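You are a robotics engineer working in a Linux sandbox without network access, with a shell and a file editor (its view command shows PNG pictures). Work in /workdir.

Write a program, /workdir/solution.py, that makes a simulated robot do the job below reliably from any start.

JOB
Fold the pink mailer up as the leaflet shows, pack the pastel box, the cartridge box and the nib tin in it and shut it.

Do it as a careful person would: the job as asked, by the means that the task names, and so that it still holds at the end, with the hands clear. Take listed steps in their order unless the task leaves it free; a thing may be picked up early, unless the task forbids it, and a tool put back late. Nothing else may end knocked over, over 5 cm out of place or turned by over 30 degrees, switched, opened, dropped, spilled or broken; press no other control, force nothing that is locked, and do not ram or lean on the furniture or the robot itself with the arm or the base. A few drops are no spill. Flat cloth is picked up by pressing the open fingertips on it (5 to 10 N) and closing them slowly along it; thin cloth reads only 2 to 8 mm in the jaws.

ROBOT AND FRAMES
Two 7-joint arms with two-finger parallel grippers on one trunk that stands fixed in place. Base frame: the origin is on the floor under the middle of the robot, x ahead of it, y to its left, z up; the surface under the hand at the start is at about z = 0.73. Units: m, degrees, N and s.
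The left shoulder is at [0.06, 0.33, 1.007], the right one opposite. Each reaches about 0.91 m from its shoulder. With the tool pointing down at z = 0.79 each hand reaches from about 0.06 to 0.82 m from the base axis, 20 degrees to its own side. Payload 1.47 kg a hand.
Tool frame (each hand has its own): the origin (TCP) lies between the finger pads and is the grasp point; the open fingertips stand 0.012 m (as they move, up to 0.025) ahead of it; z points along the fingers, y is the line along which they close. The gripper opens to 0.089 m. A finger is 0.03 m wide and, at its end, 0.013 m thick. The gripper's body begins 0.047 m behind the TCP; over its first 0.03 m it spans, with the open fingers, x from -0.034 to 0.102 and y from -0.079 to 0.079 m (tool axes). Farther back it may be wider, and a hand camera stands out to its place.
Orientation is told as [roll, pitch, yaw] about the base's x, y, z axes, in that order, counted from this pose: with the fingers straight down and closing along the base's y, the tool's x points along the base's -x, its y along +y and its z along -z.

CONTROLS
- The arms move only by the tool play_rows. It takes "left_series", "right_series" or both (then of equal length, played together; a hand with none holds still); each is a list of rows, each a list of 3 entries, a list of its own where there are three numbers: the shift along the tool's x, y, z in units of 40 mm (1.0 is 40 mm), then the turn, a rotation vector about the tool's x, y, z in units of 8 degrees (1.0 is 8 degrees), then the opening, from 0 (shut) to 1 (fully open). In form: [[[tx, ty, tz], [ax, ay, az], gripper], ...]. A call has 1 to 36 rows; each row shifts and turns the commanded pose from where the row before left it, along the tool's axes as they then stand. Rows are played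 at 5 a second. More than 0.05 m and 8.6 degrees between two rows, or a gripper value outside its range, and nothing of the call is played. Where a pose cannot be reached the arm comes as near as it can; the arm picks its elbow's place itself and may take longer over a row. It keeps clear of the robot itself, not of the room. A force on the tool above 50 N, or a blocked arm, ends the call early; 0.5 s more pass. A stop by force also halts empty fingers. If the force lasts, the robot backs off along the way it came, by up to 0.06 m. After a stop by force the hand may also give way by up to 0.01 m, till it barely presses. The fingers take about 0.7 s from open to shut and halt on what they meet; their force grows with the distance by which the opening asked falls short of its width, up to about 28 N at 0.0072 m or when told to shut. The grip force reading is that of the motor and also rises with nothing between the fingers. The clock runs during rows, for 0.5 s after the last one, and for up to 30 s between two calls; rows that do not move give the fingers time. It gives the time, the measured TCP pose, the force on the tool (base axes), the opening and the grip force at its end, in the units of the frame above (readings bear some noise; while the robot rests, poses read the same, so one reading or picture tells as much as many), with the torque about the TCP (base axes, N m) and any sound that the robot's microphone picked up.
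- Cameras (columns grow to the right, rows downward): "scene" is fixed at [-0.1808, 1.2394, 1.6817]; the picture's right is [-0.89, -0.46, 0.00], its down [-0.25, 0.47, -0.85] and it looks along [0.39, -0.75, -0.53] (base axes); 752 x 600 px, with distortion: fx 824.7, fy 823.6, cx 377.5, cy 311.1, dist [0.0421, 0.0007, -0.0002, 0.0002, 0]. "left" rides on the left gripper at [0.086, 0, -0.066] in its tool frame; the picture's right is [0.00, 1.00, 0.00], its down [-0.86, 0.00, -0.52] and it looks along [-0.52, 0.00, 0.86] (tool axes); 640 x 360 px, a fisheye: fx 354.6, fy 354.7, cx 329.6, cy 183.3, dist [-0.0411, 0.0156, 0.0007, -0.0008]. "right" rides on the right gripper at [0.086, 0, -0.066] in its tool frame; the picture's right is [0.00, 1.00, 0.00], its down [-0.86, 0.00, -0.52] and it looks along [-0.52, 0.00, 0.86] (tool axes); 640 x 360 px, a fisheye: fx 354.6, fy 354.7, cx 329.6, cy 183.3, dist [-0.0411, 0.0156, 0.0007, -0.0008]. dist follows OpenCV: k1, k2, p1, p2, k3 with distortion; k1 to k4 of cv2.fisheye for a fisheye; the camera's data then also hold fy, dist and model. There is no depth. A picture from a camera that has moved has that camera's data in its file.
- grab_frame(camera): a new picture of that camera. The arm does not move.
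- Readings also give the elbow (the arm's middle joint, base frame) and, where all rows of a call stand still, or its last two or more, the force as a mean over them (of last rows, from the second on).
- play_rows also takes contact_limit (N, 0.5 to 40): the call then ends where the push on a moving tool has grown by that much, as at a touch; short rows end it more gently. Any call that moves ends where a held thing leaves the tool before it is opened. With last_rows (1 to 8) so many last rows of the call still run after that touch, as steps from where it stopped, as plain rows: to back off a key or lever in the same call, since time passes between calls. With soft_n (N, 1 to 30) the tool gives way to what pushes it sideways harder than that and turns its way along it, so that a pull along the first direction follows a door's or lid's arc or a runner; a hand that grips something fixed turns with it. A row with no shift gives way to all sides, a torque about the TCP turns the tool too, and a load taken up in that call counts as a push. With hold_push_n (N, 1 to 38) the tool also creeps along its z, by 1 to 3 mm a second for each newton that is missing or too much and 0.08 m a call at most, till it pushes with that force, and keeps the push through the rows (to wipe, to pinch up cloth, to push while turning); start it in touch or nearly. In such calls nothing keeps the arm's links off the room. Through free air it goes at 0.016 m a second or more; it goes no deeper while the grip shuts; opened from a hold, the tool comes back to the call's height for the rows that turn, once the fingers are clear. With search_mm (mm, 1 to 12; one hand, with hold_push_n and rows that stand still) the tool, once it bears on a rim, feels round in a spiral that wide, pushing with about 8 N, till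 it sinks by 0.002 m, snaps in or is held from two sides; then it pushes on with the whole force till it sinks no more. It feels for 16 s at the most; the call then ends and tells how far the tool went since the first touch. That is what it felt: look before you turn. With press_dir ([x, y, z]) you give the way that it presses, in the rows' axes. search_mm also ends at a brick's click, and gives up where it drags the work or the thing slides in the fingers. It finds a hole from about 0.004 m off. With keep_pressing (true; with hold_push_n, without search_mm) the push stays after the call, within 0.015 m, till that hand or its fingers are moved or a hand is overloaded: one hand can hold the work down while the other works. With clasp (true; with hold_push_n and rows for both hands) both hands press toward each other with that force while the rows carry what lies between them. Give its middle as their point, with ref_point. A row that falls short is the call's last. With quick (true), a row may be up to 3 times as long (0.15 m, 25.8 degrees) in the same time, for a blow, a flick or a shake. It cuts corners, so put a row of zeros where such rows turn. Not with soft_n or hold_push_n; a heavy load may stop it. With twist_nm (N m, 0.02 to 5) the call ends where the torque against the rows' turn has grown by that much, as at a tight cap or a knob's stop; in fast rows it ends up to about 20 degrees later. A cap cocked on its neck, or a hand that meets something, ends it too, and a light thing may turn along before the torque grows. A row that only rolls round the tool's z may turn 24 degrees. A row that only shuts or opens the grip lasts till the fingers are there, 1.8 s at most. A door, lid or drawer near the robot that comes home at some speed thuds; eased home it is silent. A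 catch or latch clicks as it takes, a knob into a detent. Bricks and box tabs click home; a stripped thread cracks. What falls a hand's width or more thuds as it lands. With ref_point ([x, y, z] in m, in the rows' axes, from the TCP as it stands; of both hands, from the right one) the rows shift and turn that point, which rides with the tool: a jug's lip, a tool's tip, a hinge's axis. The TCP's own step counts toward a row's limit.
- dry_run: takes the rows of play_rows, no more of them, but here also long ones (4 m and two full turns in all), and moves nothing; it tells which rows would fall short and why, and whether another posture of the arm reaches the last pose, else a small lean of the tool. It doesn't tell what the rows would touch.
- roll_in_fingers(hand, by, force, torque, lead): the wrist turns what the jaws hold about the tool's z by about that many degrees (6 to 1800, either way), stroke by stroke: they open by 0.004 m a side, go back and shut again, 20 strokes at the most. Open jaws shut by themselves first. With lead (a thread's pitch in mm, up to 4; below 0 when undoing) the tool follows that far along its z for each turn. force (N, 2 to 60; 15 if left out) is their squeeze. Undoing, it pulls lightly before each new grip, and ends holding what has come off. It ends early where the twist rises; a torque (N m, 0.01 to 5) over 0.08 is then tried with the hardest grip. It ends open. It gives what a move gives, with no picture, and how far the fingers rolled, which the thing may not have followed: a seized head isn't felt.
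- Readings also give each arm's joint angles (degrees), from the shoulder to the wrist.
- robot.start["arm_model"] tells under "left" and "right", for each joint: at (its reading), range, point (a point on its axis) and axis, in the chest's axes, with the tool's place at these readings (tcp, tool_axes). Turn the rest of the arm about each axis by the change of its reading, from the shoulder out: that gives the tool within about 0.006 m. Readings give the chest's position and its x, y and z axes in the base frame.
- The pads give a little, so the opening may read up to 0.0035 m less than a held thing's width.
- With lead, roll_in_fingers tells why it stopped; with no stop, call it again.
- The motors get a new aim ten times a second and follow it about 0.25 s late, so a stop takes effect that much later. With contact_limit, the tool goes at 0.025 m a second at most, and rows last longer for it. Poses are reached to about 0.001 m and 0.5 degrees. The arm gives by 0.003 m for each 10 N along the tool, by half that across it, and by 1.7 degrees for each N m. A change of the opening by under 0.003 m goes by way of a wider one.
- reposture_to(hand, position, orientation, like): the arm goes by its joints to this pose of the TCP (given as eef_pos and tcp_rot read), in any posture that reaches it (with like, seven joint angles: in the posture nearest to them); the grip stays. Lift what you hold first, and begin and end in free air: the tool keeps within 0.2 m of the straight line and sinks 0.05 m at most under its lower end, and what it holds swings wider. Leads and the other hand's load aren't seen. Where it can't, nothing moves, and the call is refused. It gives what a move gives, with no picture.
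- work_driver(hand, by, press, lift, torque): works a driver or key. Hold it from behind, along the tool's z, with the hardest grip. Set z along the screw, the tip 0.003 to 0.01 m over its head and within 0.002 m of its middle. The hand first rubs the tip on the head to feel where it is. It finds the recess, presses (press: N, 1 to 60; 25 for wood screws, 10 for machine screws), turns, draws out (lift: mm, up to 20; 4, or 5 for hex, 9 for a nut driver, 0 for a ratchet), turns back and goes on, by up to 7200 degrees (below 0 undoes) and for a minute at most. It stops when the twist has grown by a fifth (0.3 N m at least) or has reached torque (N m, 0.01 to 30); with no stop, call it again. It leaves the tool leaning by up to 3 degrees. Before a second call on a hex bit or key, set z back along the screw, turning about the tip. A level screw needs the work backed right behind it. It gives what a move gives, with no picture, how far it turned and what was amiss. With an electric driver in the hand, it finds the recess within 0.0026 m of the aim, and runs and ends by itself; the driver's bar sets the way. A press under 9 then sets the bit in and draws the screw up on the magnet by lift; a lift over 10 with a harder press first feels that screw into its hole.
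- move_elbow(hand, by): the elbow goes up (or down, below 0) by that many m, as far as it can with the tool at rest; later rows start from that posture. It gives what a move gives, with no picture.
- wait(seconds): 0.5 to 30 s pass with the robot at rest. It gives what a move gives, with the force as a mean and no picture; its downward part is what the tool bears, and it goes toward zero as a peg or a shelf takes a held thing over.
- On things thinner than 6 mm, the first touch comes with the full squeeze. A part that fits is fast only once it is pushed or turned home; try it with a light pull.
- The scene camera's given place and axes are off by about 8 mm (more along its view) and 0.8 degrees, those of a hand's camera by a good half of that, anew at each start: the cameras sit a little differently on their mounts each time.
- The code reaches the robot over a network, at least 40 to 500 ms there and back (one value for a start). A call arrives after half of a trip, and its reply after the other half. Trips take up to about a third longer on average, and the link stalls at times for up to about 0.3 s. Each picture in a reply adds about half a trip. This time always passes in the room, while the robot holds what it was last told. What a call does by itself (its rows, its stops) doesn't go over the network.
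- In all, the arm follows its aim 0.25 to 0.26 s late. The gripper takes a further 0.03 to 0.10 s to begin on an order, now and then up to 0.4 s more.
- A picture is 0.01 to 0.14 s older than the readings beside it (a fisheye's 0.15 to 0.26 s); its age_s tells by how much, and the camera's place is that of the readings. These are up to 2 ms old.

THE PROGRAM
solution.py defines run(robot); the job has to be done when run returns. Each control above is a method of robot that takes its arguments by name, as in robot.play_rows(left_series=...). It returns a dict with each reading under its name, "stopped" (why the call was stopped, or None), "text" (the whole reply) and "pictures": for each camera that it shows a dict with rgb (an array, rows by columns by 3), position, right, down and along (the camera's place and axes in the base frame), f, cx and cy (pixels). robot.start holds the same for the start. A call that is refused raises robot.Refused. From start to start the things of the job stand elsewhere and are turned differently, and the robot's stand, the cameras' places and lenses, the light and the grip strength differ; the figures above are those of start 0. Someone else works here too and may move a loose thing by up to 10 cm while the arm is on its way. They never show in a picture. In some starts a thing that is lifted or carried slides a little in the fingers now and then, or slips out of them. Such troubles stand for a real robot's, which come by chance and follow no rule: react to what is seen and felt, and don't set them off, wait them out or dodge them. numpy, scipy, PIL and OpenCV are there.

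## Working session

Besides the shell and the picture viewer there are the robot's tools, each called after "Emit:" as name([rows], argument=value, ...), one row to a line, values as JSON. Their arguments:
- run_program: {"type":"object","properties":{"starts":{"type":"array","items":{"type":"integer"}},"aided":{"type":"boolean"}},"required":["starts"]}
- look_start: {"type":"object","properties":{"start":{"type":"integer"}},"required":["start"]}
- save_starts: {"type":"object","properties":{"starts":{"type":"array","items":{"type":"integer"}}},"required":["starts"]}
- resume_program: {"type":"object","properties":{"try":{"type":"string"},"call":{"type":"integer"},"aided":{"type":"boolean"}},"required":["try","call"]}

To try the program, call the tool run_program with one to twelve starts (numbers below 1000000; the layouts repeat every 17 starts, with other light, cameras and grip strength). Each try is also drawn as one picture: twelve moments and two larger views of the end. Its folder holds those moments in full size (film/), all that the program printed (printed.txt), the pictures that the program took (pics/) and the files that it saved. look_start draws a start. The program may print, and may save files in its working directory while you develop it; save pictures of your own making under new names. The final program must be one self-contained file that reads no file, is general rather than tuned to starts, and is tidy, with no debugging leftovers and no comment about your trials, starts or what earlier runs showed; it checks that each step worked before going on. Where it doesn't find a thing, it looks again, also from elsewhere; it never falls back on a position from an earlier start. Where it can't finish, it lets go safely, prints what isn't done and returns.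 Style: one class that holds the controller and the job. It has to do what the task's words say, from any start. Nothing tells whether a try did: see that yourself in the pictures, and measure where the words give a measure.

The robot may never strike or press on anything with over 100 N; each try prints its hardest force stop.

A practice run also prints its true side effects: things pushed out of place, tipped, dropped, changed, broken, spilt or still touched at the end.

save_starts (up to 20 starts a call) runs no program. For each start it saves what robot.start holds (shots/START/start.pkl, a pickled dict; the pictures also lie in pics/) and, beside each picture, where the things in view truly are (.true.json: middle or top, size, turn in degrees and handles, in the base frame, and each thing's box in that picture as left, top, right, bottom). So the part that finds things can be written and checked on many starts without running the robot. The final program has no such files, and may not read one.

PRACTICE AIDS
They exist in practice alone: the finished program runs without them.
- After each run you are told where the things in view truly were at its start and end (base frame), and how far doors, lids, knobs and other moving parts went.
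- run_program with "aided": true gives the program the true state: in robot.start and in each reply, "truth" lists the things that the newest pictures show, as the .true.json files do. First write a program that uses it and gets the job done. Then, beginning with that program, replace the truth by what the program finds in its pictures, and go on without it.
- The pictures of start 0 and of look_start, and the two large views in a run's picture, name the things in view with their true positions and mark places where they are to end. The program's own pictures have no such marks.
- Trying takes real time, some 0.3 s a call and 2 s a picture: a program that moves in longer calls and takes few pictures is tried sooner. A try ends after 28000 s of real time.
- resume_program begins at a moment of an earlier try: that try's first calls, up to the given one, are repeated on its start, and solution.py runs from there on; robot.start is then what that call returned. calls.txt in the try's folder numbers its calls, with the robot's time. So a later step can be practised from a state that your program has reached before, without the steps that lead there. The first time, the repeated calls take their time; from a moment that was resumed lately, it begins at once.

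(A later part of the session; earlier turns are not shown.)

```bash
cd /workdir; sed -n 830,1260p job.py
```

```text
        first, best = None, (np.inf, None)
        for depth in range(1, 8):
            middles, yaws = pushed(middle[:, None, None], yaw[:, None, None], direction, curve, lengths)
            spin = np.exp(1j * yaws)
            finger = middles + spin * (spot - BALANCE - 14 * inward * (lengths == 0))
            room = self.clearance(middles[..., None] + spin[..., None] * rim).min(-1)
            free = (room >= np.minimum(room[..., :1], 14)) & (middles.real > self.edge + 70)
            free &= (self.clearance(finger) > 30) & (finger.real > max(self.edge, 240))
            reach = [abs(finger - complex(*SHOULDER[hand][:2])) for hand in HANDS]
            able = [np.logical_and.accumulate(free & (r > 240) & (r < 700), -1) for r in reach]
            cost = np.where((able[0] | able[1]) & (lengths > 0), self.misplacement(middles, yaws), np.inf).ravel()
            order = np.argsort(cost)[:np.isfinite(cost).sum()]
            if not len(order):
                break
            middles, yaws = middles.ravel()[order], yaws.ravel()[order]
            grain = max(6, min(30, cost[order[0]] / 4))
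            cells = np.round(np.c_[middles.real, middles.imag, 150 * yaws] / grain)
            keep = np.sort(np.unique(cells, axis=0, return_index=True)[1])[:70]
            parent, number, length = np.unravel_index(order[keep], finger.shape)
            if first is None:
                left = able[0] & (~able[1] | (reach[0] < reach[1]))
                first = np.c_[~left[parent, number, length], number, lengths[length]]
            else:
                first = first[parent]
            middle, yaw = middles[keep], yaws[keep]
            score = max(cost[order[0]], 8) + 6 * depth
            if score < best[0]:
                best = score, first[0]
            if cost[order[0]] < 12:
                break
        return None if best[1] is None else (HANDS[int(best[1][0])], int(best[1][1]), best[1][2])

    def push_blank(self, hand, number, length):
        spot, inward, direction, curve = (v[number] for v in pushes())
        middles, yaws = pushed(*self.balance(), direction, curve, np.linspace(0, length, int(length // 30) + 2))
        track = middles + np.exp(1j * yaws) * (spot - BALANCE)
        track = np.r_[track[0] - 14 * inward * np.exp(1j * yaws[0]), track]
        half = len(track) // 2
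        outward = np.angle(track[half] - complex(*SHOULDER[hand][:2]), True)

        def awkward(flip):
            camera = np.degrees(yaws) + flip
            lens = track[1:] + 100 * np.exp(1j * np.radians(camera))
            crowded = (self.clearance(lens) < 10) & (cos(camera) > 0.3) | (lens.real < 200)
            return abs(wrap(camera[half] - outward)) + 200 * crowded.any()
        cameras = np.degrees(np.r_[yaws[0], yaws]) + min((0, 180), key=awkward)
        poses = [stance(self.table, (z.real, z.imag, 0), camera) for z, camera in zip(track, cameras)]
        self.fly(hand, shifted(poses[0], 20 * UP), 100, cameras[half] - cameras[0])
        self.move(hand, *self.land(hand, poses[0], 3))
        self.press(hand, -UP, 6)
        sunk = self.aim[hand].p - poses[0].p
        self.move(hand, *(shifted(pose, sunk, 6.5) for pose in poses[1:]))
        away = -6 * inward * np.exp(1j * yaws[-1])
        self.move(hand, shifted(poses[-1], vec(away.real, away.imag, 0), 4), shifted(poses[-1], vec(away.real, away.imag, 25)))
        yaw = yaws[-1]
        origin = middles[-1] - BALANCE * np.exp(1j * yaw)
        self.box = inner(self.table, origin.real, origin.imag, np.degrees(yaw))

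    # Folding

    def half(self, hand):
        """The mailer's frame, mirrored so that +x is this hand's side."""
        return Frame(self.box.origin, self.box.axes @ np.diag([SIDE[hand], 1, 1]))

    def meet_edge(self, hand, pose, outward, newtons, height, on_table=True):
        """Brings a finger down beside a flat flap and leans it on the flap's edge; gives the aim's offset."""
        beside = shifted(pose, 8 * outward)
        self.fly(hand, shifted(beside, 20 * UP), height)
        self.move(hand, *self.land(hand, beside, 1), rest=2)
        self.move(hand, shifted(self.aim[hand], -6 * outward, 4), shifted(self.aim[hand], -11 * outward, 2), rest=2)
        for _ in range(5):
            felt = self.force(hand)
            rise = np.clip((felt[2] - 2.5) / 6, -1, 1) * on_table
            advance = np.clip((newtons - felt @ outward) / 1.8, -3, 5)
            if abs(rise) < 0.35 and abs(advance) < 0.8:
                break
            self.move(hand, shifted(self.aim[hand], rise * UP - advance * outward, 2), rest=2)
        return (self.aim[hand].p - pose.p) @ outward, (self.aim[hand].p - pose.p)[2]

    def pin_floor(self, hand, x=46, y=-4, lean=(15, -5), gap=4):
        self.hold(hand, stance(self.half(hand), (x, y, CARD), 0, lean, gap, (15, 0)), 110)

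    def let_go(self, hand):
        """Takes a pinning finger off the card and the hand out of the way."""
        pose = self.measured(hand)._replace(gap=self.aim[hand].gap)
        self.move(hand, shifted(pose, 3 * UP, 4), shifted(pose, -100 * pose.R[:, 2]))
        self.busy.discard(hand)

    def raise_front(self, hand):
        hinge = inner(self.half(hand), 30, -49, -90)

        def pad(angle, depth, length=55):
            lean = np.interp(angle, (20, 70), (8, 3))
            x, _, z = on_flap(angle, length, depth)
            return stance(hinge, (x, 0, z), 90, (lean, 0), OPEN, (OPEN / 2, 0), 14)
        short, _ = self.meet_edge(hand, pad(0, 6), hinge.axes[:, 0], 5, 100, False)
        self.move(hand, *(pad(angle, 7, 55 + short) for angle in (3, 8, 15, 23, 32)), pad(45, 7, 55 + short / 2),
                  pad(58, 7), pad(70, 8), pad(80, 10), *(pad(angle, 11) for angle in range(90, 151, 10)),
                  shifted(pad(150, 11), hinge.axes @ vec(-2, 0, -5), 4))
        self.dwell(20)
        self.move(hand, *(pad(angle, 11) for angle in (135, 120, 105, 90)), pad(78, 5), shifted(pad(72, 0), 30 * UP))

    def pinch_ear(self, hand):
        """Lifts a back ear by its edge and takes it between the fingers; gives the grip's pose."""
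        hinge = inner(self.half(hand), 85, 71, 0)

        def pad(angle, depth, gap=56, back=0, length=45):
            return stance(hinge, on_flap(angle, length, depth), 90, (gap / 16, back), gap, (gap / 2, 0), 14)
        short, low = self.meet_edge(hand, pad(0, CARD / 2), hinge.axes[:, 0], 7, 100)
        self.move(hand, *(pad(angle, CARD / 2 - low, length=45 + short) for angle in (1, 3, 6, 10, 15, 20, 26, 32, 39, 46)),
                  pad(58, 3, length=45 + short / 2), pad(70, 4), pad(80, 12), pad(88, 22, back=15), pad(88, 26, back=30))
        grip = stance(hinge, (0, 0, 20), 90, (0, 30))
        self.move(hand, *(pad(88, 26, gap, 30) for gap in (40, 25, 12)), grip, rest=4)

    def crank_back(self, hand, *stops):
        """Turns the back wall by its pinched ear, through these angles of the wall and the ear."""
        hinge, crease = inner(self.half(hand), 85, 71, 0), inner(self.half(hand), 85, 49, 90)
        grip = stance(hinge, (0, 0, 20), 90, (0, 30))
        wall, ear = np.array(stops).T
        marks = np.r_[0, np.cumsum(np.hypot(np.diff(wall), np.diff(ear)))]
        self.move(hand, *(swung(swung(grip, hinge, np.interp(mark, marks, ear) - 90), crease, np.interp(mark, marks, wall))
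                          for mark in np.linspace(0, marks[-1], int(marks[-1] // 7) + 2)[1:]), swing=7.5, rest=1)

    def release_ear(self, hand):
        loose = self.aim[hand]._replace(gap=30)
        clear = shifted(loose, -50 * loose.R[:, 2])
        self.move(hand, loose, loose, loose, clear, shifted(clear, self.half(hand).axes @ vec(70, 0, 190), 45))
        self.home(hand, stance(self.half(hand), (250, 0, 230), 0, gap=30))

    def slide_box(self, hand, goal):
        """Drags the box by its front wall to another place."""
        def grip(frame, gap, z=22):
            return stance(frame, (30 * SIDE[hand], -49, z), 90 - 90 * SIDE[hand], gap=gap, step=14)
        self.fly(hand, shifted(grip(self.box, 50, 70), -6 * self.box.axes[:, 1]), 110)
        self.move(hand, grip(self.box, 50), grip(self.box, 20), grip(self.box, 0), rest=4)
        self.move(hand, grip(goal, 0), rest=2)
        self.move(hand, grip(goal, 44), grip(goal, 44), grip(goal, 44), grip(goal, 44, 90))
        self.box = goal

    def fold_back_ear(self, hand):
        """Swings a back ear in till it nearly lies on its wall."""
        def finger(x, y, z=24):
            return stance(self.half(hand), (x + 14, y, z), 0, (26, -27), step=14)
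        self.fly(hand, finger(150, 92), 110)
        sweep = (122, 92), (120, 60), (114, 42), (105, 31), (93, 23), (80, 18), (68, 20), (59, 26), (56, 30)
        self.move(hand, *(finger(*stop) for stop in sweep))
        self.dwell(6)
        self.move(hand, finger(59, 21, 26), finger(68, 12, 30), finger(82, 6, 36), finger(104, 6, 44), finger(140, 0, 60))

    def fold_front_ear(self, hand):
        """Swings a front ear in with one finger, while the other backs its wall."""
        half = self.half(hand)

        def jaws(x, inside, outside, z=22):
            return stance(half, (85 + x, -49 - (inside + outside) / 2, z), 0, gap=outside - inside, step=14)
        self.fly(hand, jaws(33, 47, 97, 50), 100)
        self.move(hand, *(jaws(*stop) for stop in ((33, 47, 97), (33, 5, 55), (31, -12, 38), (22, -24, 26), (5, -27, 23),
                                                   (-10, -24, 10), (-20, -17, 3), (-24, -10, 1))), rest=3)
        self.move(hand, *(jaws(*stop) for stop in ((-20, -19, 1), (-8, -26, 1), (8, -28, 2), (25, -28, 6), (50, -28, 10))))

    def raise_side(self, hand):
        """Stands the inner wall up by its edge, then lifts the outer wall by the fold between the two."""
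        half = self.half(hand)
        top, foot, inward = inner(half, 146.5, -5, 0), inner(half, 88, -5, 0), -half.axes[:, 0]
        arc = (1, 3, 6, 10, 15, 20, 26, 32, 39, 46)

        def finger(hinge, spot, lean=0, step=12):
            return stance(hinge, spot, 0, (lean, 0), 0, (-15, 0), step)
        short, low = self.meet_edge(hand, finger(top, on_flap(0, 59, CARD / 2)), -inward, 9, 110)
        self.move(hand, *(finger(top, on_flap(angle, 59 + short, CARD / 2 - low)) for angle in arc),
                  *(finger(top, on_flap(*stop)) for stop in ((58, 56, 4), (70, 57, 14), (80, 57, 30))),
                  finger(foot, (68, 0, 8)), finger(foot, (68, 0, low + 1), step=2.5), finger(foot, (59, 0, low + 1), step=3), rest=1)
        self.press(hand, inward, 10, 0.45, 6)
        reach = (foot.origin - tip(self.aim[hand])) @ inward - 15
        self.move(hand, *(finger(foot, on_flap(angle, reach, CARD / 2 - low)) for angle in arc),
                  *(finger(foot, on_flap(*stop)) for stop in ((56, 55, 4), (66, 56, 7), (76, 56, 10), (84, 56, 12))), rest=1)
        self.move(hand, finger(half, (165, -5, 42), step=20), finger(half, (215, -15, 110), step=40))

    def square_walls(self, hand):
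        """Pushes the back wall, by the lid's top, and then the front wall inward till their ears stand on the floor."""
        def behind(y, z):
            return stance(self.half(hand), (0, y, z), 0, part=(0, -12), step=14)

        def before(y, z):
            return stance(self.half(hand), (56, y, z), 0, (18, 0), part=(0, 12), step=10)
        self.fly(hand, behind(125, 215), 215)
        self.move(hand, behind(125, 180), behind(26, 180), rest=8)
        self.move(hand, behind(80, 180), behind(80, 215))
        self.fly(hand, before(-80, 70), 215)
        self.move(hand, before(-80, 38), before(-46, 38), rest=8)
        self.move(hand, before(-70, 38), before(-70, 80))
        self.folds.update({'front wall': 87, 'back wall': 88, 'lid': 1})

    def unclamp(self, hand):
        pose = self.measured(hand)._replace(gap=24)
        self.move(hand, pose._replace(gap=0, step=4), pose, pose, pose, shifted(pose, 70 * UP),
                  shifted(pose, self.half(hand).axes @ vec(110, 0, 100), 40))

    def jaws(self, hand, x, y, z, gap, lean=0, step=10):
        """The slanted jaws over a side wall, told by the inner fingertip."""
        half = self.half(hand)
        pose = stance(half, (x, y, z), 90, (0, -np.interp(lean, (0, 20), (42, 36))), gap, (-gap / 2, 0))
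        return swung(pose, Frame(point(half, x, y, z), half.axes), -lean, step)

    def astride(self, hand, z, gap, step=10):
        return self.jaws(hand, 85.5 - gap / 2, 28, z, gap, step=step)

    def roll_side(self, hand):
        """Sweeps the inner wall over with one finger, while the other comes down behind the outer wall."""
        self.fly(hand, self.jaws(hand, 180, 4, 76, 54, 32), 110)
        sweep = ((140, 4, 76, 54, 32), (112, 4, 84, 54, 32), (68, 4, 86, 54, 32), (53, 4, 72, 50, 22), (50, 6, 56, 45, 10),
                 (51, 12, 46, 40))
        self.move(hand, *(self.jaws(hand, *stop) for stop in sweep), rest=1)

    def latch_side(self, hand):
        """Squeezes both walls upright, then presses on the fold with the palm till the tab snaps into its slot."""
        half = self.half(hand)
        self.move(hand, *(self.jaws(hand, 91 - gap, 28, 29, gap) for gap in (29, 24, 20, 16)), self.astride(hand, 29, 11),
                  self.astride(hand, 29, 2), rest=3)
        self.move(hand, *[self.astride(hand, 29, 8.5)] * 3)
        clicks = self.clicks
        for z in (13, 10, 7, 4, 2):
            self.move(hand, self.jaws(hand, 80, 28, z, 8.5, step=2.5), rest=1)
            if self.clicks > clicks or self.force(hand)[2] > 36:
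                break
        self.move(hand, self.astride(hand, 22, 24), self.astride(hand, 30, 24), self.jaws(hand, 74, -10, 105, 24, step=25),
                  self.jaws(hand, 180, -20, 200, 24, step=45))
        self.home(hand, stance(half, (250, 0, 230), 0, gap=24))

    def hold_side(self, hand):
        """Holds the box by a finished side wall."""
        def jaws(z, gap, step=14):
            return stance(self.half(hand), (84.5, -22, z), -90, (0, -14), gap, step=step)
        self.fly(hand, shifted(jaws(100, 34), 110 * self.half(hand).axes[:, 0]), 110)
        self.move(hand, jaws(80, 34, 35), jaws(30, 34), jaws(30, 20), jaws(30, 0), rest=3)
        self.move(hand, jaws(28, 0, 2))

    def lid(self, hand):
        """The frame of the standing lid: z runs up from the foot of the back wall, y points out of its back."""
        half = self.half(hand)
        return Frame(point(half, 0, 49, CARD / 2), half.axes @ turn((1, 0, 0), -self.lid_lean))

    def from_side(self, hand, camera):
        """Lays the tool over, beside the lid."""
        self.home(hand, stance(self.half(hand), (240, 40, 230), camera))
        self.move(hand, stance(self.lid(hand), (170, 0, 180), camera, (78, 0), 44), swing=12, quick=True)

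    def fold_tuck(self, hand):
        """Rolls the tuck flap over by its side edge: not far, since its spring is what holds the lid shut."""
        lid = self.lid(hand)
        crease = Frame(point(lid, 0, CARD / 2, 149.5), lid.axes[:, [2, 0, 1]] * (1, 1, -1))

        def jaws(x, gap, angle):
            return swung(stance(lid, (x, 0, 176.5), 0, (78, 0), gap), crease, angle)
        self.move(hand, jaws(54, 44, 0), jaws(54, 20, 0), jaws(54, 0, 0), rest=3)
        self.move(hand, *(jaws(54, 0, angle) for angle in range(7, 113, 7)), swing=7.5, rest=1)
        self.move(hand, jaws(54, 0, 70), *[jaws(54, 24, 62)] * 2, jaws(135, 24, 62), swing=7.5)

    def fold_wing(self, hand):
        """Sweeps a wing round with the front finger, then squeezes it flat against the lid."""
        lid = self.lid(hand)

        def jaws(x, y, gap=0, z=96):
            return stance(lid, (77.3 + x, y + 7 + gap / 2, z), 180, (78, 0), gap, step=10)
        self.move(hand, jaws(90, 10)._replace(step=25), jaws(34, 10)._replace(step=25))
        self.move(hand, *(jaws(*stop) for stop in ((33, -15), (29, -35), (20, -40), (10, -40), (8, -40, 20), (8, -40, 38), (-8, -40, 38),
                                                   (-22, -34, 30), (-30, -26, 21), (-30, -16, 10), (-30, -8.3))), rest=3)
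        self.move(hand, jaws(-28, -24, 20), jaws(-10, -36, 32), jaws(30, -36, 32), jaws(90, -36, 32, 130)._replace(step=25))

    def stand_up(self, hand):
        self.move(hand, stance(self.lid(hand), (190, 0, 200), 180, (78, 0), self.aim[hand].gap))
        self.home(hand, stance(self.half(hand), (250, 0, 230), 0))

    def pin_side(self, hand):
        """Holds the box down by the top of a side wall, clear of the lid's way."""
        self.hold(hand, stance(self.half(hand), (88.5, 0, 57.5), 0, (20, 0), 56, (-9, 0)), 190, 26)

    def shut_lid(self, hand):
        """The back finger pushes the lid down; on the way the front one bends the tuck in past the front wall."""
        half = self.half(hand)

        def on_lid(angle, off=0):
            return complex(48, 56.3) + complex(52.5, -CARD / 2 - off) * np.exp(1j * np.radians(90 + angle))

        def jaws(angle, lean, gap, off=0, step=8):
            back = on_lid(angle, off)
            return stance(half, (25, back.real, back.imag), 0, (-3, -lean), gap, (0, gap / 2), step)

        def astride(angle, fold):
            span = (42 + complex(28, -CARD / 2) * np.exp(1j * np.radians(fold)) + CARD / 2 * 1j) * np.exp(1j * np.radians(angle - 90))
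            return jaws(angle, np.angle(span, True), abs(span))
        start = jaws(-6, -20, 86, 14)
        self.fly(hand, shifted(start, -60 * start.R[:, 2]), 210)
        self.move(hand, start._replace(step=20), *(jaws(angle, -20, 86) for angle in (-4, 10, 24, 36)), rest=1)
        self.move(hand, jaws(42, -28, 63), *(astride(*stop) for stop in ((44, 58), (45, 72), (46, 86), (48, 100), (52, 108))), rest=1)
        self.move(hand, astride(60, 110), astride(69, 110), rest=1)
        self.move(hand, jaws(71, 11, 50), jaws(76, 0, 58), jaws(84, -8, 62), jaws(90, -8, 62, step=4), rest=1)
        self.press(hand, -UP, 8)

        def front(y, z, step):
            return stance(half, (25, y, z), 0, (-3, -14), 62, (0, -31), step)
        self.move(hand, jaws(90, -8, 62, 5, 4), front(-72, 60, 10), front(-70, 47, 6), front(-50.5, 47, 4), rest=1)
        self.move(hand, front(-62, 52, 6), front(-62, 130, 25))

    # The job

    def attempt(self, hand, action, creases, y=-70):
        """Repeats a fold till the pictures show each crease at its least angle or more."""
        for _ in range(3):
            action(hand)
            self.locate(hand, creases, y)
            if all(self.folds[name] >= least for name, least in creases.items()):
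                return
        raise RuntimeError(f'the {" and the ".join(creases)} would not stay folded')

    def bring_box(self, x):
        goal = inner(self.table, x, self.bench.imag, -90)
        if np.linalg.norm(goal.origin - self.box.origin) > 25 or abs(wrap(azimuth(self.box.axes[:, 0]) + 90)) > 5:
            self.slide_box('right', goal)
            self.locate('right')

    def fold_front(self):
        self.locate('right')
        self.pin_floor('left', 59, 25, (24, 5), 12)
        self.locate('right')
        self.folds.update({'left front ear': -18, 'right front ear': -18})
        self.attempt('right', self.raise_front, {'front wall': 78})
        self.let_go('left')
        self.locate('left')
        self.bring_box(min(self.bench.real, self.edge + 160))

    def fold_back(self):
        self.pin_floor('left', 59, 25, (24, 5), 12)
        self.locate('right')
        self.pinch_ear('right')
        self.let_go('left')
        self.hold('left', stance(self.half('left'), (172, 0, CARD), 0, (12, 0)), 110)
        self.crank_back('right', (0, 90), (45, 90), (70, 50), (85, 0), (100, -22), (125, -32), (157, -37))
        self.dwell(28)
        self.crank_back('right', (157, -37), (125, -30), (100, -12), (94, -5))
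        self.release_ear('right')
        self.folds.update({'back wall': 88, 'lid': 0, 'right back ear': -6, 'left back ear': -18})
        self.locate('right', ['back wall'])
        self.let_go('left')
        self.locate('left')
        self.bring_box(self.bench.real)

    def fold_ears(self, hand):
        self.pin_floor(OTHER[hand])
        self.locate(hand)
        self.fold_back_ear(hand)
        self.folds.update({hand + ' back ear': 84, 'back wall': 78})
        self.locate(hand)
        self.fold_front_ear(hand)
        self.folds[hand + ' front ear'] = 90
        self.locate(hand, y=40)
        if hand == 'right':
            self.let_go('left')
            self.locate('left')

    def fold_side(self, hand):
        if hand == 'right':
            self.pin_floor('left')
            self.locate('right')
        if hand == 'left':
            self.square_walls(hand)
            self.locate(hand)
        self.raise_side(hand)
        self.folds.update({hand + ' outer wall': 40, hand + ' wall top': 12, hand + ' inner wall': 68})
        self.locate(hand)
        self.roll_side(hand)
        self.latch_side(hand)
        self.folds.update({hand + ' outer wall': 90, hand + ' wall top': 83, hand + ' inner wall': 97})
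        self.locate(hand)
        self.let_go(OTHER[hand])
        self.locate(OTHER[hand])

    def fold_lid_flaps(self):
        self.hold_side('right')
        self.locate('left')
        self.from_side('left', 0)
        self.fold_tuck('left')
        self.folds['tuck'] = 58
        self.move('left', *(stance(self.lid('left'), (170, 0, 170), camera, (78, 0), 24, step=40) for camera in (0, 90, 180)),
                  swing=20, quick=True)
        self.fold_wing('left')
        self.folds['left wing'] = 94
        self.unclamp('right')
        self.stand_up('left')
        self.locate('left')
        self.hold_side('left')
        self.locate('right')
        self.from_side('right', 180)
        self.fold_wing('right')
        self.folds['right wing'] = 94
        self.unclamp('left')
        self.stand_up('right')
        self.locate('right')

    def pack(self):
        self.pin_side('right')
        self.locate('left')
        for name, first, last in (('pastel box', -14, -44.5), ('cartridge box', 20, 49.5), ('nib tin', 5, 5)):
            for _ in range(5):
                self.reckon_room(name)
                frame, grip, _ = self.packing_grip(name)
                if self.pick('left', name, frame, grip, 185):
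                    break
            self.stow('left', THINGS[name], grip, first, last)
            del self.things[name]
            self.snap('left', stance(self.box, (0, -50, 130), -90), 130)
            self.locate('left')

    def shut(self):
        self.shut_lid('left')
        self.folds.update({'lid': 90, 'tuck': 88})
        self.locate('left')
        self.let_go('right')
        self.locate('right')

    def prepare(self):
        self.survey()
        self.choose_site()
        self.clear_site()
        self.place_blank()
        self.calibrate(self.site, 220)

    def steps(self):
        return [(self.prepare,), (self.fold_front,), (self.fold_back,), (self.fold_ears, 'right'), (self.fold_ears, 'left'),
                (self.fold_side, 'left'), (self.fold_side, 'right'), (self.fold_lid_flaps,), (self.pack,), (self.shut,)]
```

```bash
cd /workdir; cat dev.py; cat lg.sh; cat t3.py; cat solution.py
```

```text
import os,sys,pickle,time,traceback
from job import *
np.set_printoptions(precision=1,suppress=True,linewidth=200)
PIV={'front wall':(0,-49),'back wall':(0,49),'right outer wall':(88,0),'left outer wall':(-88,0)}
FLATPIV={'lid':((0,104),['back wall']),'tuck':((0,198.5),['back wall','lid']),'right inner wall':((150,0),['right outer wall']),'left inner wall':((-150,0),['left outer wall'])}
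def pl(b): return np.r_[b.origin[:2],azimuth(b.axes[:,0])]
def ab(k): return ''.join(w[0] for w in k.split()) if 'wing' not in k else k[0]+'wi'
def tidy(T): return {t['name'].replace('pink mailer ','').replace('lid wing','wing').replace('tuck flap','tuck'):t for t in T}
def true_box(t):
    m=t.get('pink mailer')
    if not m: return None
    A=[(0,0)];Bp=[m['centre'][:2]]
    for k,v in PIV.items():
        if k in t: A.append(v); Bp.append(t[k]['pivot'][:2])
    for k,(v,pre) in FLATPIV.items():
        if k in t and all(p in t and abs(t[p]['now'])<4 for p in pre): A.append(v); Bp.append(t[k]['pivot'][:2])
    A=np.array(A,float); Bp=1000*np.array(Bp); a=A-A.mean(0); b=Bp-Bp.mean(0)
    y0=np.radians(m['yaw']); W=2*60**2
    yaw=np.degrees(np.arctan2((a[:,0]*b[:,1]-a[:,1]*b[:,0]).sum()+W*np.sin(y0),(a*b).sum()+W*np.cos(y0)))
    return Frame(vec(*(Bp.mean(0)-turn(UP,yaw)[:2,:2]@A.mean(0)),730),turn(UP,yaw))
def caller():
    f=sys._getframe(2); n=[]
    while f and len(n)<3:
        if f.f_code.co_name not in ('send','move','run','attempt','<module>','<listcomp>','<genexpr>','go','locate','snap','picture') and 'job' in f.f_code.co_filename: n.append('%s:%d'%(f.f_code.co_name,f.f_lineno))
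        f=f.f_back
    return '<'.join(n[:2])
class Spy:
    def __init__(s,robot): s.r=robot; s.n=0; s.start=robot.start; s.Refused=robot.Refused; s.last=None
    def __getattr__(s,k):
        def call(**kw):
            s.n+=1; s.last=getattr(s.r,k)(**kw); return s.last
        return call
class Dev(MailerJob):
    OVERRIDE=True
    def __init__(s,robot):
        if 'left_eef_pos' not in robot.start: robot.start=robot.wait(seconds=0.5)
        super().__init__(Spy(robot)); s.stage=0; s.truth={}; s.looks=[]; s.wall=time.time()
        best=None
        for f in os.listdir('/workdir/aims'):
            if not f.startswith('k'): continue
            v=np.array(f[1:-4].split('_'),float)
            d=np.abs(v[1:]-s.key()[1:]).max()+abs(v[0]-s.key()[0])*0.3
            if d<3 and (best is None or d<best[0]): best=(d,f)
        if best and s.reply['time']>0:
            s.__dict__.update(pickle.load(open('/workdir/aims/'+best[1],'rb'))); s.robot.n=s.calls; print('restored %.1f'%best[0],s.stage)
    def key(s): return np.r_[s.reply['time'],[1000*v for h in HANDS for v in s.reply[h+'_eef_pos']]]
    def say(s,*a): print(*a,file=open('log.txt','a'))
    def mark(s,tag):
        s.reply=s.robot.wait(seconds=0.5); s.calls=s.robot.n
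        pickle.dump({k:v for k,v in s.__dict__.items() if k not in('robot','reply','looks','wall','debug','room')},open('/workdir/aims/k'+'_'.join('%.1f'%v for v in s.key())+'.pkl','wb'))
        s.say('MARK',tag,'call',s.robot.n,'t',s.reply['time'],'wall %.0f'%(time.time()-s.wall))
    def log(s,h,trouble=None):
        notes=' '.join(l for l in s.reply['text'].split('\n') if l and not l.startswith(('time','left_','right_','chest','left joints','right joints','stops so far')))
        c=caller()
        if trouble or 'sound' in notes or 'click' in notes or 'heard' in notes: s.say('! ',s.robot.n,h,c,notes[:200])
        m=s.measured(h); a=s.aim[h]; F=s.box or s.table
        s.say(f'  {s.robot.n} {h[0]} t={s.reply["time"]:.0f} {c} tip={(tip(m)-F.origin)@F.axes} err={(m.p-a.p)@F.axes} F={s.force(h)@F.axes} gap={m.gap:.1f} q={[round(v) for v in s.reply[h+"_joint angles"]]} el={1000*s.reply[h+"_elbow"][2]:.0f} oF={s.force(OTHER[h])@F.axes}')
    def send(s,h,path,**kw):
        t=super().send(h,path,**kw); s.log(h,t); return t
    def home(s,h,p): super().home(h,p); s.log(h)
    def picture(s,h):
        p=super().picture(h); s.truth=tidy(s.robot.last.get('truth',[]))
        s.looks.append(dict(n=s.robot.n,hand=h,box=s.box,folds=dict(s.folds),mount=s.mount,wood=dict(s.wood),truth=s.truth,by=caller(),things=dict(s.things)))
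        pickle.dump(s.looks,open('looks.pkl','wb')); return p
    def peek(s,tag,cams=('scene',)):
        t={}
        for c in cams: t.update(tidy(s.robot.grab_frame(camera=c).get('truth',[])))
        b=true_box(t); m=t.get('pink mailer',{})
        for k,pan in (('back wall','lid'),):
            if k not in t and pan in t and b: v=(1000*vec(*t[pan]['pivot'])-b.origin)@b.axes; t[k]={'now':np.degrees(np.arctan2(v[2]-1.3,v[1]-49))}
        l='PEEK %d %s %s tilt %s '%(s.robot.n,tag,b and pl(b),m.get('tilt'))+' '.join('%s=%.0f'%(ab(k),t[k]['now']) for k in PANELS if abs(t.get(k,{}).get('now',0))>2)
        s.say(l)
    def fit(s,sittings,*a,**kw):
        q=super().fit(sittings,*a,**kw); t=true_box(s.truth)
        e=np.r_[(s.box.origin-t.origin)@t.axes[:,:2],wrap(pl(s.box)[2]-pl(t)[2])] if t else None
        ang=' '.join('%s=%s/%s'%(ab(k),'%.0f'%s.folds[k] if k in s.folds else '','%.0f'%s.truth[k]['now'] if k in s.truth else '') for k in PANELS if k in s.folds or abs(s.truth.get(k,{}).get('now',0))>2)
        s.say('SEE',s.robot.n,sittings[-1][1][-1].hand[0],caller(),pl(s.box),'err',e,'q=%.2f/%.1f'%q,ang)
        return q
    def locate(s,h,*a,**kw):
        try: super().locate(h,*a,**kw)
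        except RuntimeError:
            if not(s.OVERRIDE and s.truth): raise
            s.say('!  LOST')
        t=true_box(s.truth)
        if s.OVERRIDE and t:
            if np.linalg.norm(s.box.origin-t.origin)>2.5 or abs(wrap(pl(s.box)[2]-pl(t)[2]))>1.5: s.say('!  OVERRIDE'); s.box=t
            for k,v in s.truth.items():
                if k in s.folds and abs(s.folds[k]-v['now'])>8: s.folds[k]=v['now']
    def find_thing(s,pictures,name):
        f=super().find_thing(pictures,name); t=s.truth.get(name)
        s.say('THING',s.robot.n,name,caller(),f and pl(f),'%.2f'%s.debug,t and (t['centre'],t['yaw'],t['tilt'])); return f
    def push_blank(s,*a):
        super().push_blank(*a); s.say('PUSH',a,pl(s.box))
    def go(s,until=99):
        S=s.steps()
        try:
            while s.stage<min(until,len(S)):
                f,*a=S[s.stage]; f(*a); s.stage+=1; s.mark('after %s %s'%(f.__name__,a))
            print('DONE',s.stage)
        except Exception as e:
            s.say('! ',traceback.format_exc()); print('FAILED',S[s.stage][0].__name__,repr(e)[:200]); s.robot.grab_frame(camera='scene')
#!/bin/bash
# lg.sh RUNDIR [all]
f=$(ls -d /workdir/runs/$1*)
for d in $f; do echo "== $d"; if [ -z "$2" ]; then grep -v "^  " $d/log.txt | grep -v "let_go.*left the tool" | cut -c1-250; else cut -c1-230 $d/log.txt | sed -e 's/ el=[0-9]*//' | awk "/$2/,/${3:-ZZZ}/"; fi; done
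from dev import *
class T(Dev):
    def tell(s,tag=''):
        t=tidy(s.robot.grab_frame(camera='scene')['truth'])
        if 'mailer leaflet' not in t: t.update(tidy(s.robot.grab_frame(camera='right')['truth']))
        b=true_box(t); l=t.get('mailer leaflet'); c=None; ov=None
        if b:
            s.box=b; rim=flat(b.origin)+flat(b.axes[:,0])*along_outline(OUTLINE,3); c=rim[rim.real.argmax()]
            if l: ov=(((rim-1000*flat(l['centre']))/flat(heading(l['yaw']+90))).real+96.5).max().round(1)
        s.say('TRUE t=%.0f'%s.reply['time'],b and pl(b),t.get('pink mailer',{}).get('foot_top_z'),l and (l['centre'][:2],l['yaw']),'overlap',ov,'L',tip(s.measured('left')),s.force('left'),'R',tip(s.measured('right')),s.force('right'))
        return c
    def test(s):
        s.box=true_box(tidy(s.robot.start['truth']))
        hand='right'; s.make_way(hand); corner=s.tell()
        spots=[flat(point(s.box,x,y,0)) for x,y in ((0,150),(35,150),(-35,150),(115,0),(-115,0),(175,0),(-175,0),(0,-76),(55,-76),(-55,-76))]
        spot=min(spots,key=lambda p:abs(p.imag-corner.imag)+0.5*p.real)
        reach=flat(SHOULDER['left'])-spot; lean=np.clip((abs(reach)-660)/4,0,30)*reach/abs(reach)
        s.hold('left',stance(s.table,(spot.real,spot.imag,CARD+15*sin(abs(lean))),np.angle(-reach,True),(lean.real,lean.imag),10),120,30)
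        s.move('left',s.aim['left'],rest=8,hold_push_n=36,keep_pressing=True)
        corner=s.tell()
        def finger(x,step): return stance(s.table,(corner.real+x,corner.imag,20),0,(-32,-22),step=step)
        s.fly(hand,finger(-80,25),150); s.move(hand,finger(-50,10)); s.move(hand,finger(0,3),contact_limit=6); s.tell()
        x0=tip(s.measured(hand))[0]
        for k in range(20):
            push=-s.force(hand)[0]
            s.move(hand,shifted(s.aim[hand],vec(np.clip((16-push)/2,-2,5),0,0),2),rest=12)
            if k%2: s.tell()
            if tip(s.measured(hand))[0]>x0+45: break
        s.tell()
import sys; sys.path.insert(0,'/workdir')
from t3 import *
def run(robot): T(robot).test()
```

```bash
cd /workdir; cp job.py job_v4.py; ./lg.sh 117 | cut -c1-215 | head -70; grep -h "pinch_ear" runs/112_start*/log.txt | grep -v "^!" | awk '{print $1,$4,$(NF-13),$(NF-12),$(NF-11),$0}' | grep -o "pinch_ear:[0-9]*.* gap=[0-9.]*" | cut -c1-150 | tail -12
```

```text
== /workdir/runs/117_start0
SEE 138 r fold_ears:1140 [477.7 -23.9 -89.9] err [-0.1 -1.3  0.1] q=0.95/0.2 fw=88/86 bw=84/86 l=5/1 rfe=-12/-16 rbe=-8/-6 lfe=-16/-16 lbe=-20/-19
SEE 144 r fold_ears:1143 [478.5 -24.  -90. ] err [-0.  -0.7  0.3] q=0.87/0.2 fw=75/86 bw=79/78 l=2/1 rfe=-5/-16 rbe=86/85 lfe=-10/-16 lbe=-20/-19
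SEE 149 r fold_ears:1146 [481.  -23.9 -89.3] err [ 0.4 -0.1 -0. ] q=0.92/0.3 fw=83/85 bw=78/78 l=1/1 rfe=94/94 rbe=84/85 lfe=-10/-16 lbe=-20/-19
SEE 152 l fold_ears:1149 [480.1 -23.4 -89.1] err [ 0.3 -0.7  0.1] q=0.94/0.2 fw=78/ bw=76/ l=11/1 rfe=98/94 rbe=81/85 lfe=0/-16 lbe=-21/
MARK after fold_ears ['right'] call 153 t 410.4 wall 46
SEE 159 l fold_ears:1140 [480.1 -23.2 -89.3] err [ 0.2 -0.8 -0.1] q=0.95/0.2 fw=77/83 bw=76/78 l=11/1 rfe=102/94 rbe=81/85 lfe=-3/-16 lbe=-21/
SEE 165 l fold_ears:1143 [480.9 -23.1 -89.1] err [ 0.1 -1.  -0.1] q=0.95/0.2 fw=77/83 bw=76/79 l=7/1 rfe=98/94 rbe=81/85 lfe=-3/-16 lbe=86/84
SEE 170 l fold_ears:1146 [485.2 -24.4 -90.7] err [ 0.4 -0.7  0.4] q=0.94/0.3 fw=81/83 bw=79/79 l=0/1 rfe=98/94 rbe=81/85 lfe=94/91 lbe=86/84
MARK after fold_ears ['left'] call 171 t 459.7 wall 87
SEE 179 l fold_side:1157 [489.6 -25.2 -94.1] err [-0.1 -0.4 -0. ] q=0.98/0.2 fw=72/83 bw=86/87 l=7/1 rfe=101/94 rbe=81/85 lfe=92/91 lbe=88/84
SEE 193 l fold_side:1160 [489.4 -24.6 -94.3] err [-0.9 -0.7 -0.2] q=0.94/0.4 fw=77/83 bw=83/86 l=9/1 rfe=105/94 rbe=81/85 lfe=91/91 lbe=88/84 low=38/ lwt=15/ liw=67/
!  198 left latch_side:1013<fold_side:1162 stopped in row 5 (left hand): the held thing left the tool; the commanded pose is now the measured one
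!  201 left latch_side:1013<fold_side:1162 heard: click
SEE 205 l fold_side:1164 [489.2 -23.6 -94.2] err [-0.2 -0.7 -0. ] q=0.98/0.3 fw=76/82 bw=83/86 l=8/1 rfe=97/94 rbe=81/85 lfe=87/89 lbe=88/ low=88/ lwt=83/82 liw=97/97
SEE 208 r fold_side:1166 [486.5 -23.7 -94.5] err [-0.  -0.6  0.5] q=0.97/0.2 fw=83/ bw=85/ l=3/1 rfe=97/94 rbe=83/85 lfe=88/89 lbe=87/89 low=88/90 lwt=87/82 liw=97/97
MARK after fold_side ['left'] call 209 t 556.8 wall 184
SEE 215 r fold_side:1154 [487.3 -23.8 -94.6] err [-0.  -0.6  0.2] q=0.97/0.2 fw=83/82 bw=85/86 l=5/1 rfe=96/94 rbe=85/85 lfe=90/89 lbe=87/89 low=86/90 lwt=87/82 liw=97/97
SEE 229 r fold_side:1160 [488.6 -22.1 -95.3] err [-0.5 -1.3 -0.4] q=0.94/0.4 fw=82/82 bw=83/86 l=5/1 rfe=96/94 rbe=88/85 row=40/ rwt=-6/ riw=47/ lfe=92/89 lbe=87/89 low=86/90 lwt=87/82 liw=97/97
!  234 right latch_side:1013<fold_side:1162 heard: click
SEE 238 r fold_side:1164 [491.3 -23.3 -94.4] err [ 0.2 -0.8 -0.2] q=0.95/0.3 fw=82/82 bw=82/86 l=10/1 rfe=96/89 rbe=87/ row=88/ rwt=83/ riw=97/96 lfe=94/89 lbe=87/89 low=85/90 lwt=87/82 liw=97/97
SEE 241 l fold_side:1166 [489.  -22.  -93.8] err [-0.3 -0.7 -0.1] q=0.93/0.3 fw=84/ bw=84/ l=5/ rfe=100/89 rbe=88/ row=86/90 rwt=89/83 riw=97/96 lfe=94/89 lbe=86/ low=89/90 lwt=87/82 liw=97/97
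MARK after fold_side ['right'] call 242 t 639.1 wall 263
SEE 247 l fold_lid_flaps:1170 [489.4 -21.2 -93.9] err [-0.8 -0.8 -0.3] q=0.96/0.3 fw=82/82 bw=83/86 l=8/1 rfe=93/90 rbe=87/90 row=87/90 rwt=91/83 riw=97/98 lfe=94/ lbe=81/ low=89/ lwt=87/ liw=97/97
SEE 261 l fold_lid_flaps:1180 [489.7 -23.3 -94.3] err [ 0.3 -1.3 -0.3] q=0.94/0.3 fw=85/ bw=85/ l=4/ t=58/56 rfe=95/89 rbe=87/89 row=87/90 rwt=88/80 riw=97/99 lfe=94/89 lbe=81/ low=88/90 lwt=87/82 liw=97/ lwi=96/93
SEE 266 r fold_lid_flaps:1182 [490.4 -25.1 -94. ] err [ 0.4 -0.9  0.2] q=0.95/0.3 fw=82/82 bw=82/88 l=12/-1 t=58/56 rfe=95/ rbe=80/ row=88/ rwt=88/ riw=97/ lfe=97/90 lbe=81/90 low=89/90 lwt=89/81 liw=97/99 lwi=96/93
SEE 276 r fold_lid_flaps:1188 [490.  -24.3 -94.4] err [ 0.5 -1.2 -0.2] q=0.94/0.3 fw=83/ bw=81/ l=9/ t=58/56 rfe=95/89 rbe=79/ row=88/ rwt=90/80 riw=98/ rwi=97/93 lfe=100/89 lbe=90/89 low=88/90 lwt=92/80 liw=97/100 
MARK after fold_lid_flaps [] call 277 t 745.8 wall 350
SEE 283 l pack:1192 [490.9 -24.5 -94.5] err [ 0.6 -1.  -0.2] q=0.96/0.3 fw=84/82 bw=81/86 l=9/-1 t=58/56 rfe=98/89 rbe=79/89 row=88/90 rwt=83/80 riw=98/99 rwi=97/93 lfe=89/ lbe=89/ low=88/ lwt=80/ liw=97/ lwi=100/92
THING 285 pastel box pick:675<pack:1197 [517.6 263.3  89.7] 0.95 ([0.518, 0.267, 0.739], 90.0, 0)
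SEE 299 l pack:1202 [492.4 -24.  -94.3] err [-0.2 -0.9 -0.2] q=0.96/0.3 fw=83/82 bw=82/86 l=7/-1 t=58/56 rfe=93/89 rbe=89/89 row=87/90 rwt=86/80 riw=98/99 rwi=97/93 lfe=89/ lbe=79/ low=88/ lwt=80/ liw=97/ lwi=104/92
THING 301 cartridge box pick:675<pack:1197 [630.5 229.9  89.9] 0.97 ([0.631, 0.23, 0.738], 90.0, 0)
SEE 315 l pack:1202 [492.9 -24.1 -94.1] err [ 0.1 -1.1 -0.3] q=0.95/0.3 fw=84/82 bw=82/86 l=6/-1 t=58/56 rfe=96/89 rbe=89/89 row=88/90 rwt=90/80 riw=98/99 rwi=91/93 lfe=88/ lbe=80/ low=88/ lwt=80/ liw=97/ lwi=96/92
THING 317 nib tin pick:675<pack:1197 [529.6 360.7  90.1] 0.90 ([0.53, 0.363, 0.738], -90.0, 0)
SEE 329 l pack:1202 [493.8 -23.9 -93.9] err [-0.1 -0.6 -0.2] q=0.95/0.3 fw=82/82 bw=83/86 l=5/-1 t=58/56 rfe=101/90 rbe=89/89 row=87/90 rwt=83/80 riw=98/99 rwi=92/93 lfe=89/ lbe=80/ low=88/ lwt=80/ liw=97/ lwi=99/92
MARK after pack [] call 330 t 875.1 wall 484
!  333 left shut_lid:1085<shut:1205 stopped in row 11 (left hand): the held thing left the tool; the commanded pose is now the measured one
!  336 left shut_lid:1086<shut:1205 stopped in row 5 (left hand): the held thing left the tool; the commanded pose is now the measured one
SEE 344 l shut:1207 [488.4 -21.1 -92.6] err [ 0.2 -0.7  0.1] q=0.96/0.3 fw=88/89 bw=90/91 l=83/91 t=89/89 rfe=95/91 rbe=89/90 row=88/90 rwt=86/80 riw=98/99 rwi=92/92 lfe=88/ lbe=84/ low=88/ lwt=80/79 liw=97/ lwi=99/
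SEE 349 r shut:1209 [489.  -20.2 -92.6] err [ 0.6 -0.9  0.1] q=0.95/0.3 fw=90/ bw=90/ l=83/ t=88/ rfe=95/89 rbe=89/ row=89/90 rwt=85/80 riw=98/99 rwi=92/92 lfe=88/89 lbe=84/89 low=88/90 lwt=80/79 liw=97/100 lwi=100/
MARK after shut [] call 350 t 916.4 wall 525
pinch_ear:897 -0.9 3.8] gap=56.3   103 r t=238 meet_edge:855<pinch_ear:897 tip=[109.9  69.6   2.3] err=[-0.2 -1.2  2.8] F=[ 0.1 -0.9  3.8] gap=56.3
pinch_ear:897 -0.4 4.1] gap=56.4   104 r t=240 meet_edge:856<pinch_ear:897 tip=[101.3  69.9   2.2] err=[ 2.1 -0.9  2.7] F=[ 2.8 -0.4  4.1] gap=56.4
pinch_ear:897 -0.5 3.4] gap=57.0   105 r t=241 meet_edge:863<pinch_ear:897 tip=[100.9  69.9   2.2] err=[ 4.  -0.8  2.3] F=[ 5.3 -0.5  3.4] gap=57.0
pinch_ear:897 -0.2 3.1] gap=57.0   106 r t=243 meet_edge:863<pinch_ear:897 tip=[100.7  70.    2. ] err=[ 4.7 -0.7  2. ] F=[ 6.1 -0.2  3.1] gap=57.0
pinch_ear:898<fold_walls:1131 -1.4 0.1] gap=56.1   107 r t=247 pinch_ear:898<fold_walls:1131 tip=[58.9 69.7 24.5] err=[-1.1 -1.8  2.7] F=[ 0.6 -1.4  0
pinch_ear:901<fold_walls:1131 1. 1.5] gap=3.2   108 r t=250 pinch_ear:901<fold_walls:1131 tip=[84.7 69.3 21.9] err=[-0.4 -1.6  2. ] F=[2.  1.  1.5] ga
pinch_ear:897 -1.9 5.4] gap=56.7   117 r t=291 meet_edge:855<pinch_ear:897 tip=[109.2  71.4   1.8] err=[-1.1  0.7  2.3] F=[-0.  -1.9  5.4] gap=56.7
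pinch_ear:897 -0.2 6.3] gap=57.5   118 r t=293 meet_edge:856<pinch_ear:897 tip=[101.4  71.6   2. ] err=[2.  0.9 2.3] F=[ 4.6 -0.2  6.3] gap=57.5
pinch_ear:897 0.4 5.1] gap=58.1   119 r t=295 meet_edge:863<pinch_ear:897 tip=[101.3  71.6   2.1] err=[3.1 0.9 1.7] F=[6.2 0.4 5.1] gap=58.1
pinch_ear:897 0.9 3.8] gap=57.6   120 r t=296 meet_edge:863<pinch_ear:897 tip=[101.3  71.6   2.1] err=[3.6 0.9 1.3] F=[5.6 0.9 3.8] gap=57.6
pinch_ear:898<fold_walls:1131 -1.2 0.2] gap=56.5   121 r t=301 pinch_ear:898<fold_walls:1131 tip=[59.  69.8 21.3] err=[-0.9 -1.7 -0.6] F=[ 2.7 -1.2  0
pinch_ear:901<fold_walls:1131 -0.2 4.6] gap=2.8   122 r t=303 pinch_ear:901<fold_walls:1131 tip=[84.8 72.5 22.3] err=[-0.3  1.7  2.4] F=[ 4.1 -0.2  4.
```

```bash
cd /workdir; grep -h "gap=[0-9]\.[0-9] " runs/117_start0/log.txt | grep -o "[a-z_]*:[0-9]*<.* gap=[0-9.]*" | awk '{split($1,a,":"); print a[1], $NF}' | sort | uniq -c | sort -k2 | head -60; ./lg.sh 117 "pack:1192" "MARK" | cut -c1-170 | head -24
```

```text
      2 fly gap=0.0
      3 fly gap=0.1
      1 fly gap=0.2
      1 fly gap=3.6
      1 fly gap=4.2
      1 fly gap=5.0
      2 fold_back_ear gap=0.0
      2 fold_back_ear gap=0.2
      1 fold_tuck gap=2.9
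      1 fold_tuck gap=3.2
      2 fold_wing gap=0.0
      1 fold_wing gap=6.7
      1 fold_wing gap=6.9
      2 hold gap=1.2
      1 hold gap=3.5
      1 hold gap=4.0
      2 hold gap=4.2
      1 hold gap=4.8
      2 hold gap=5.0
      2 hold_side gap=9.5
      2 hold_side gap=9.7
      1 latch_side gap=0.0
      1 latch_side gap=9.1
      1 latch_side gap=9.3
      2 latch_side gap=9.8
      1 latch_side gap=9.9
      1 let_go gap=3.8
      2 let_go gap=4.0
      7 meet_edge gap=0.0
      6 meet_edge gap=0.1
      1 press gap=0.0
      2 press gap=0.1
      3 raise_side gap=0.0
      3 raise_side gap=0.1
      4 square_walls gap=0.1
      3 stow gap=0.0
      3 stow gap=0.2
== /workdir/runs/117_start0
  282 l t=760 fly:377<pack:1192 tip=[-139.8  -69.7  197.6] err=[0.2 0.3 0.5] F=[-0.1 -0.2  0.1] gap=88.5 q=[15, -7, 14, 129, 2, 58, 148] oF=[ 0.4 -3.7 21.8]
SEE 283 l pack:1192 [490.9 -24.5 -94.5] err [ 0.6 -1.  -0.2] q=0.96/0.3 fw=84/82 bw=81/86 l=9/-1 t=58/56 rfe=98/89 rbe=79/89 row=88/90 rwt=83/80 riw=98/99 rwi=97/93 lfe=8
  284 l t=765 fly:377<pick:675 tip=[-312.3   -0.3  117. ] err=[ 1.1 -1.5  2.1] F=[-0.1  0.  -0.2] gap=88.5 q=[5, 6, 1, 129, 0, 45, 96] oF=[-0.1 -3.5 21.6]
THING 285 pastel box pick:675<pack:1197 [517.6 263.3  89.7] 0.95 ([0.518, 0.267, 0.739], 90.0, 0)
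  286 l t=767 pick:681<pack:1197 tip=[-308.1    1.1   30.6] err=[-0.1 -1.4  0.5] F=[ 0.2  0.4 -0.1] gap=72.3 q=[0, 17, 3, 131, 20, 34, 74] oF=[ 0.1 -3.9 21.9]
  287 l t=768 pick:682<pack:1197 tip=[-308.    2.   11.] err=[ 0.1 -0.5  1. ] F=[ 1.2  0.4 -0.4] gap=72.3 q=[2, 20, 1, 131, 23, 31, 72] oF=[-0.  -3.5 21.1]
  288 l t=770 pick:683<pack:1197 tip=[-308.1    2.4   12. ] err=[ 0.3 -0.1  0.6] F=[-0.2 -0.  -0.6] gap=49.8 q=[2, 19, 1, 130, 22, 32, 73] oF=[-0.1 -3.  21.2]
  289 l t=772 pick:684<pack:1197 tip=[-306.9    1.4   52.1] err=[ 1.4 -1.   0.7] F=[ 0.2 -0.6  0.3] gap=49.8 q=[2, 13, 0, 130, 20, 38, 75] oF=[-0.5 -2.8 20.8]
  290 l t=776 fly:377<stow:733 tip=[-233.5  -49.6   89.2] err=[ 1.6 -0.2  0.2] F=[0.7 0.6 0. ] gap=49.8 q=[4, -5, 14, 150, -4, 24, -163] oF=[ 1.1 -2.6 20.7]
  291 l t=780 stow:734<pack:1199 tip=[-15.1 -15.1  34.6] err=[-1.2  1.1  0.6] F=[-0.4 -0.8 -0.5] gap=49.8 q=[20, 24, 21, 122, -32, 29, -119] oF=[ 0.7 -2.6 21. ]
  292 l t=784 set_down:695<stow:735 tip=[-13.7 -14.5  29.8] err=[0.2 1.5 0.6] F=[-0.7 -0.6 -0.1] gap=57.2 q=[20, 26, 20, 121, -33, 28, -118] oF=[-0.1 -3.1 20.4]
  293 l t=788 stow:737<pack:1199 tip=[-7.4 -7.4 17.2] err=[-0.2 -0.1  2.5] F=[-0.6 -1.   0.4] gap=0.0 q=[21, 28, 20, 119, -35, 28, -117] oF=[ 1.  -2.6 20.7]
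  294 l t=790 stow:739<pack:1199 tip=[-2.8 -7.  32.8] err=[0.6 0.3 1.1] F=[0.5 0.3 0.1] gap=0.0 q=[20, 27, 21, 119, -33, 30, -118] oF=[ 0.1 -2.7 21. ]
  295 l t=792 stow:741<pack:1199 tip=[  0.2 -81.4 110.5] err=[ 0.2 -1.4  0.5] F=[-0.  -0.7  1. ] gap=0.0 q=[18, 8, 30, 129, -20, 37, -121] oF=[ 0.  -2.8 21. ]
  296 l t=794 fly:377<pack:1201 tip=[  2.4 -50.6 142.7] err=[ 2.4 -0.5  0.5] F=[0.2 0.3 0.1] gap=88.8 q=[15, 17, 30, 112, -10, 54, -135] oF=[ 0.3 -2.9 20.7]
  298 l t=800 fly:377<pack:1202 tip=[-140.9  -68.5  199. ] err=[-0.9  1.5  1.8] F=[-0.  -0.2  0. ] gap=88.8 q=[15, -6, 14, 128, 2, 58, 148] oF=[ 0.2 -2.6 20.2]
SEE 299 l pack:1202 [492.4 -24.  -94.3] err [-0.2 -0.9 -0.2] q=0.96/0.3 fw=83/82 bw=82/86 l=7/-1 t=58/56 rfe=93/89 rbe=89/89 row=87/90 rwt=86/80 riw=98/99 rwi=97/93 lfe=8
  300 l t=804 fly:377<pick:675 tip=[-273.9  116.6  114.3] err=[-1.2 -1.4  0.3] F=[-0.1  0.1  0.1] gap=88.8 q=[4, 27, 6, 100, -3, 54, 101] oF=[ 0.2 -2.5 20.1]
THING 301 cartridge box pick:675<pack:1197 [630.5 229.9  89.9] 0.97 ([0.631, 0.23, 0.738], 90.0, 0)
  302 l t=807 pick:681<pack:1197 tip=[-272.1  117.9   30. ] err=[ 0.3 -0.3  1. ] F=[0.2 0.3 0.8] gap=61.7 q=[-4, 34, 10, 104, 10, 42, 88] oF=[ 1.1 -1.4 20. ]
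  303 l t=808 pick:682<pack:1197 tip=[-273.1  117.7    9.9] err=[-0.6 -0.6  0.8] F=[-0.5 -0.1 -0.9] gap=62.2 q=[-4, 36, 10, 104, 10, 40, 87] oF=[ 0.3 -2.8 20.3]
  304 l t=810 pick:683<pack:1197 tip=[-273.7  118.7    9.4] err=[-1.1  0.5 -0.4] F=[-0.   0.2  0. ] gap=39.2 q=[-4, 36, 10, 104, 10, 40, 87] oF=[ 0.6 -2.1 20.2]
  305 l t=812 pick:684<pack:1197 tip=[-272.8  118.8   48.9] err=[-0.2  0.5 -0.9] F=[-0.1  0.5  0.3] gap=39.2 q=[-4, 32, 10, 103, 10, 45, 88] oF=[-0.6 -3.9 19.8]
```

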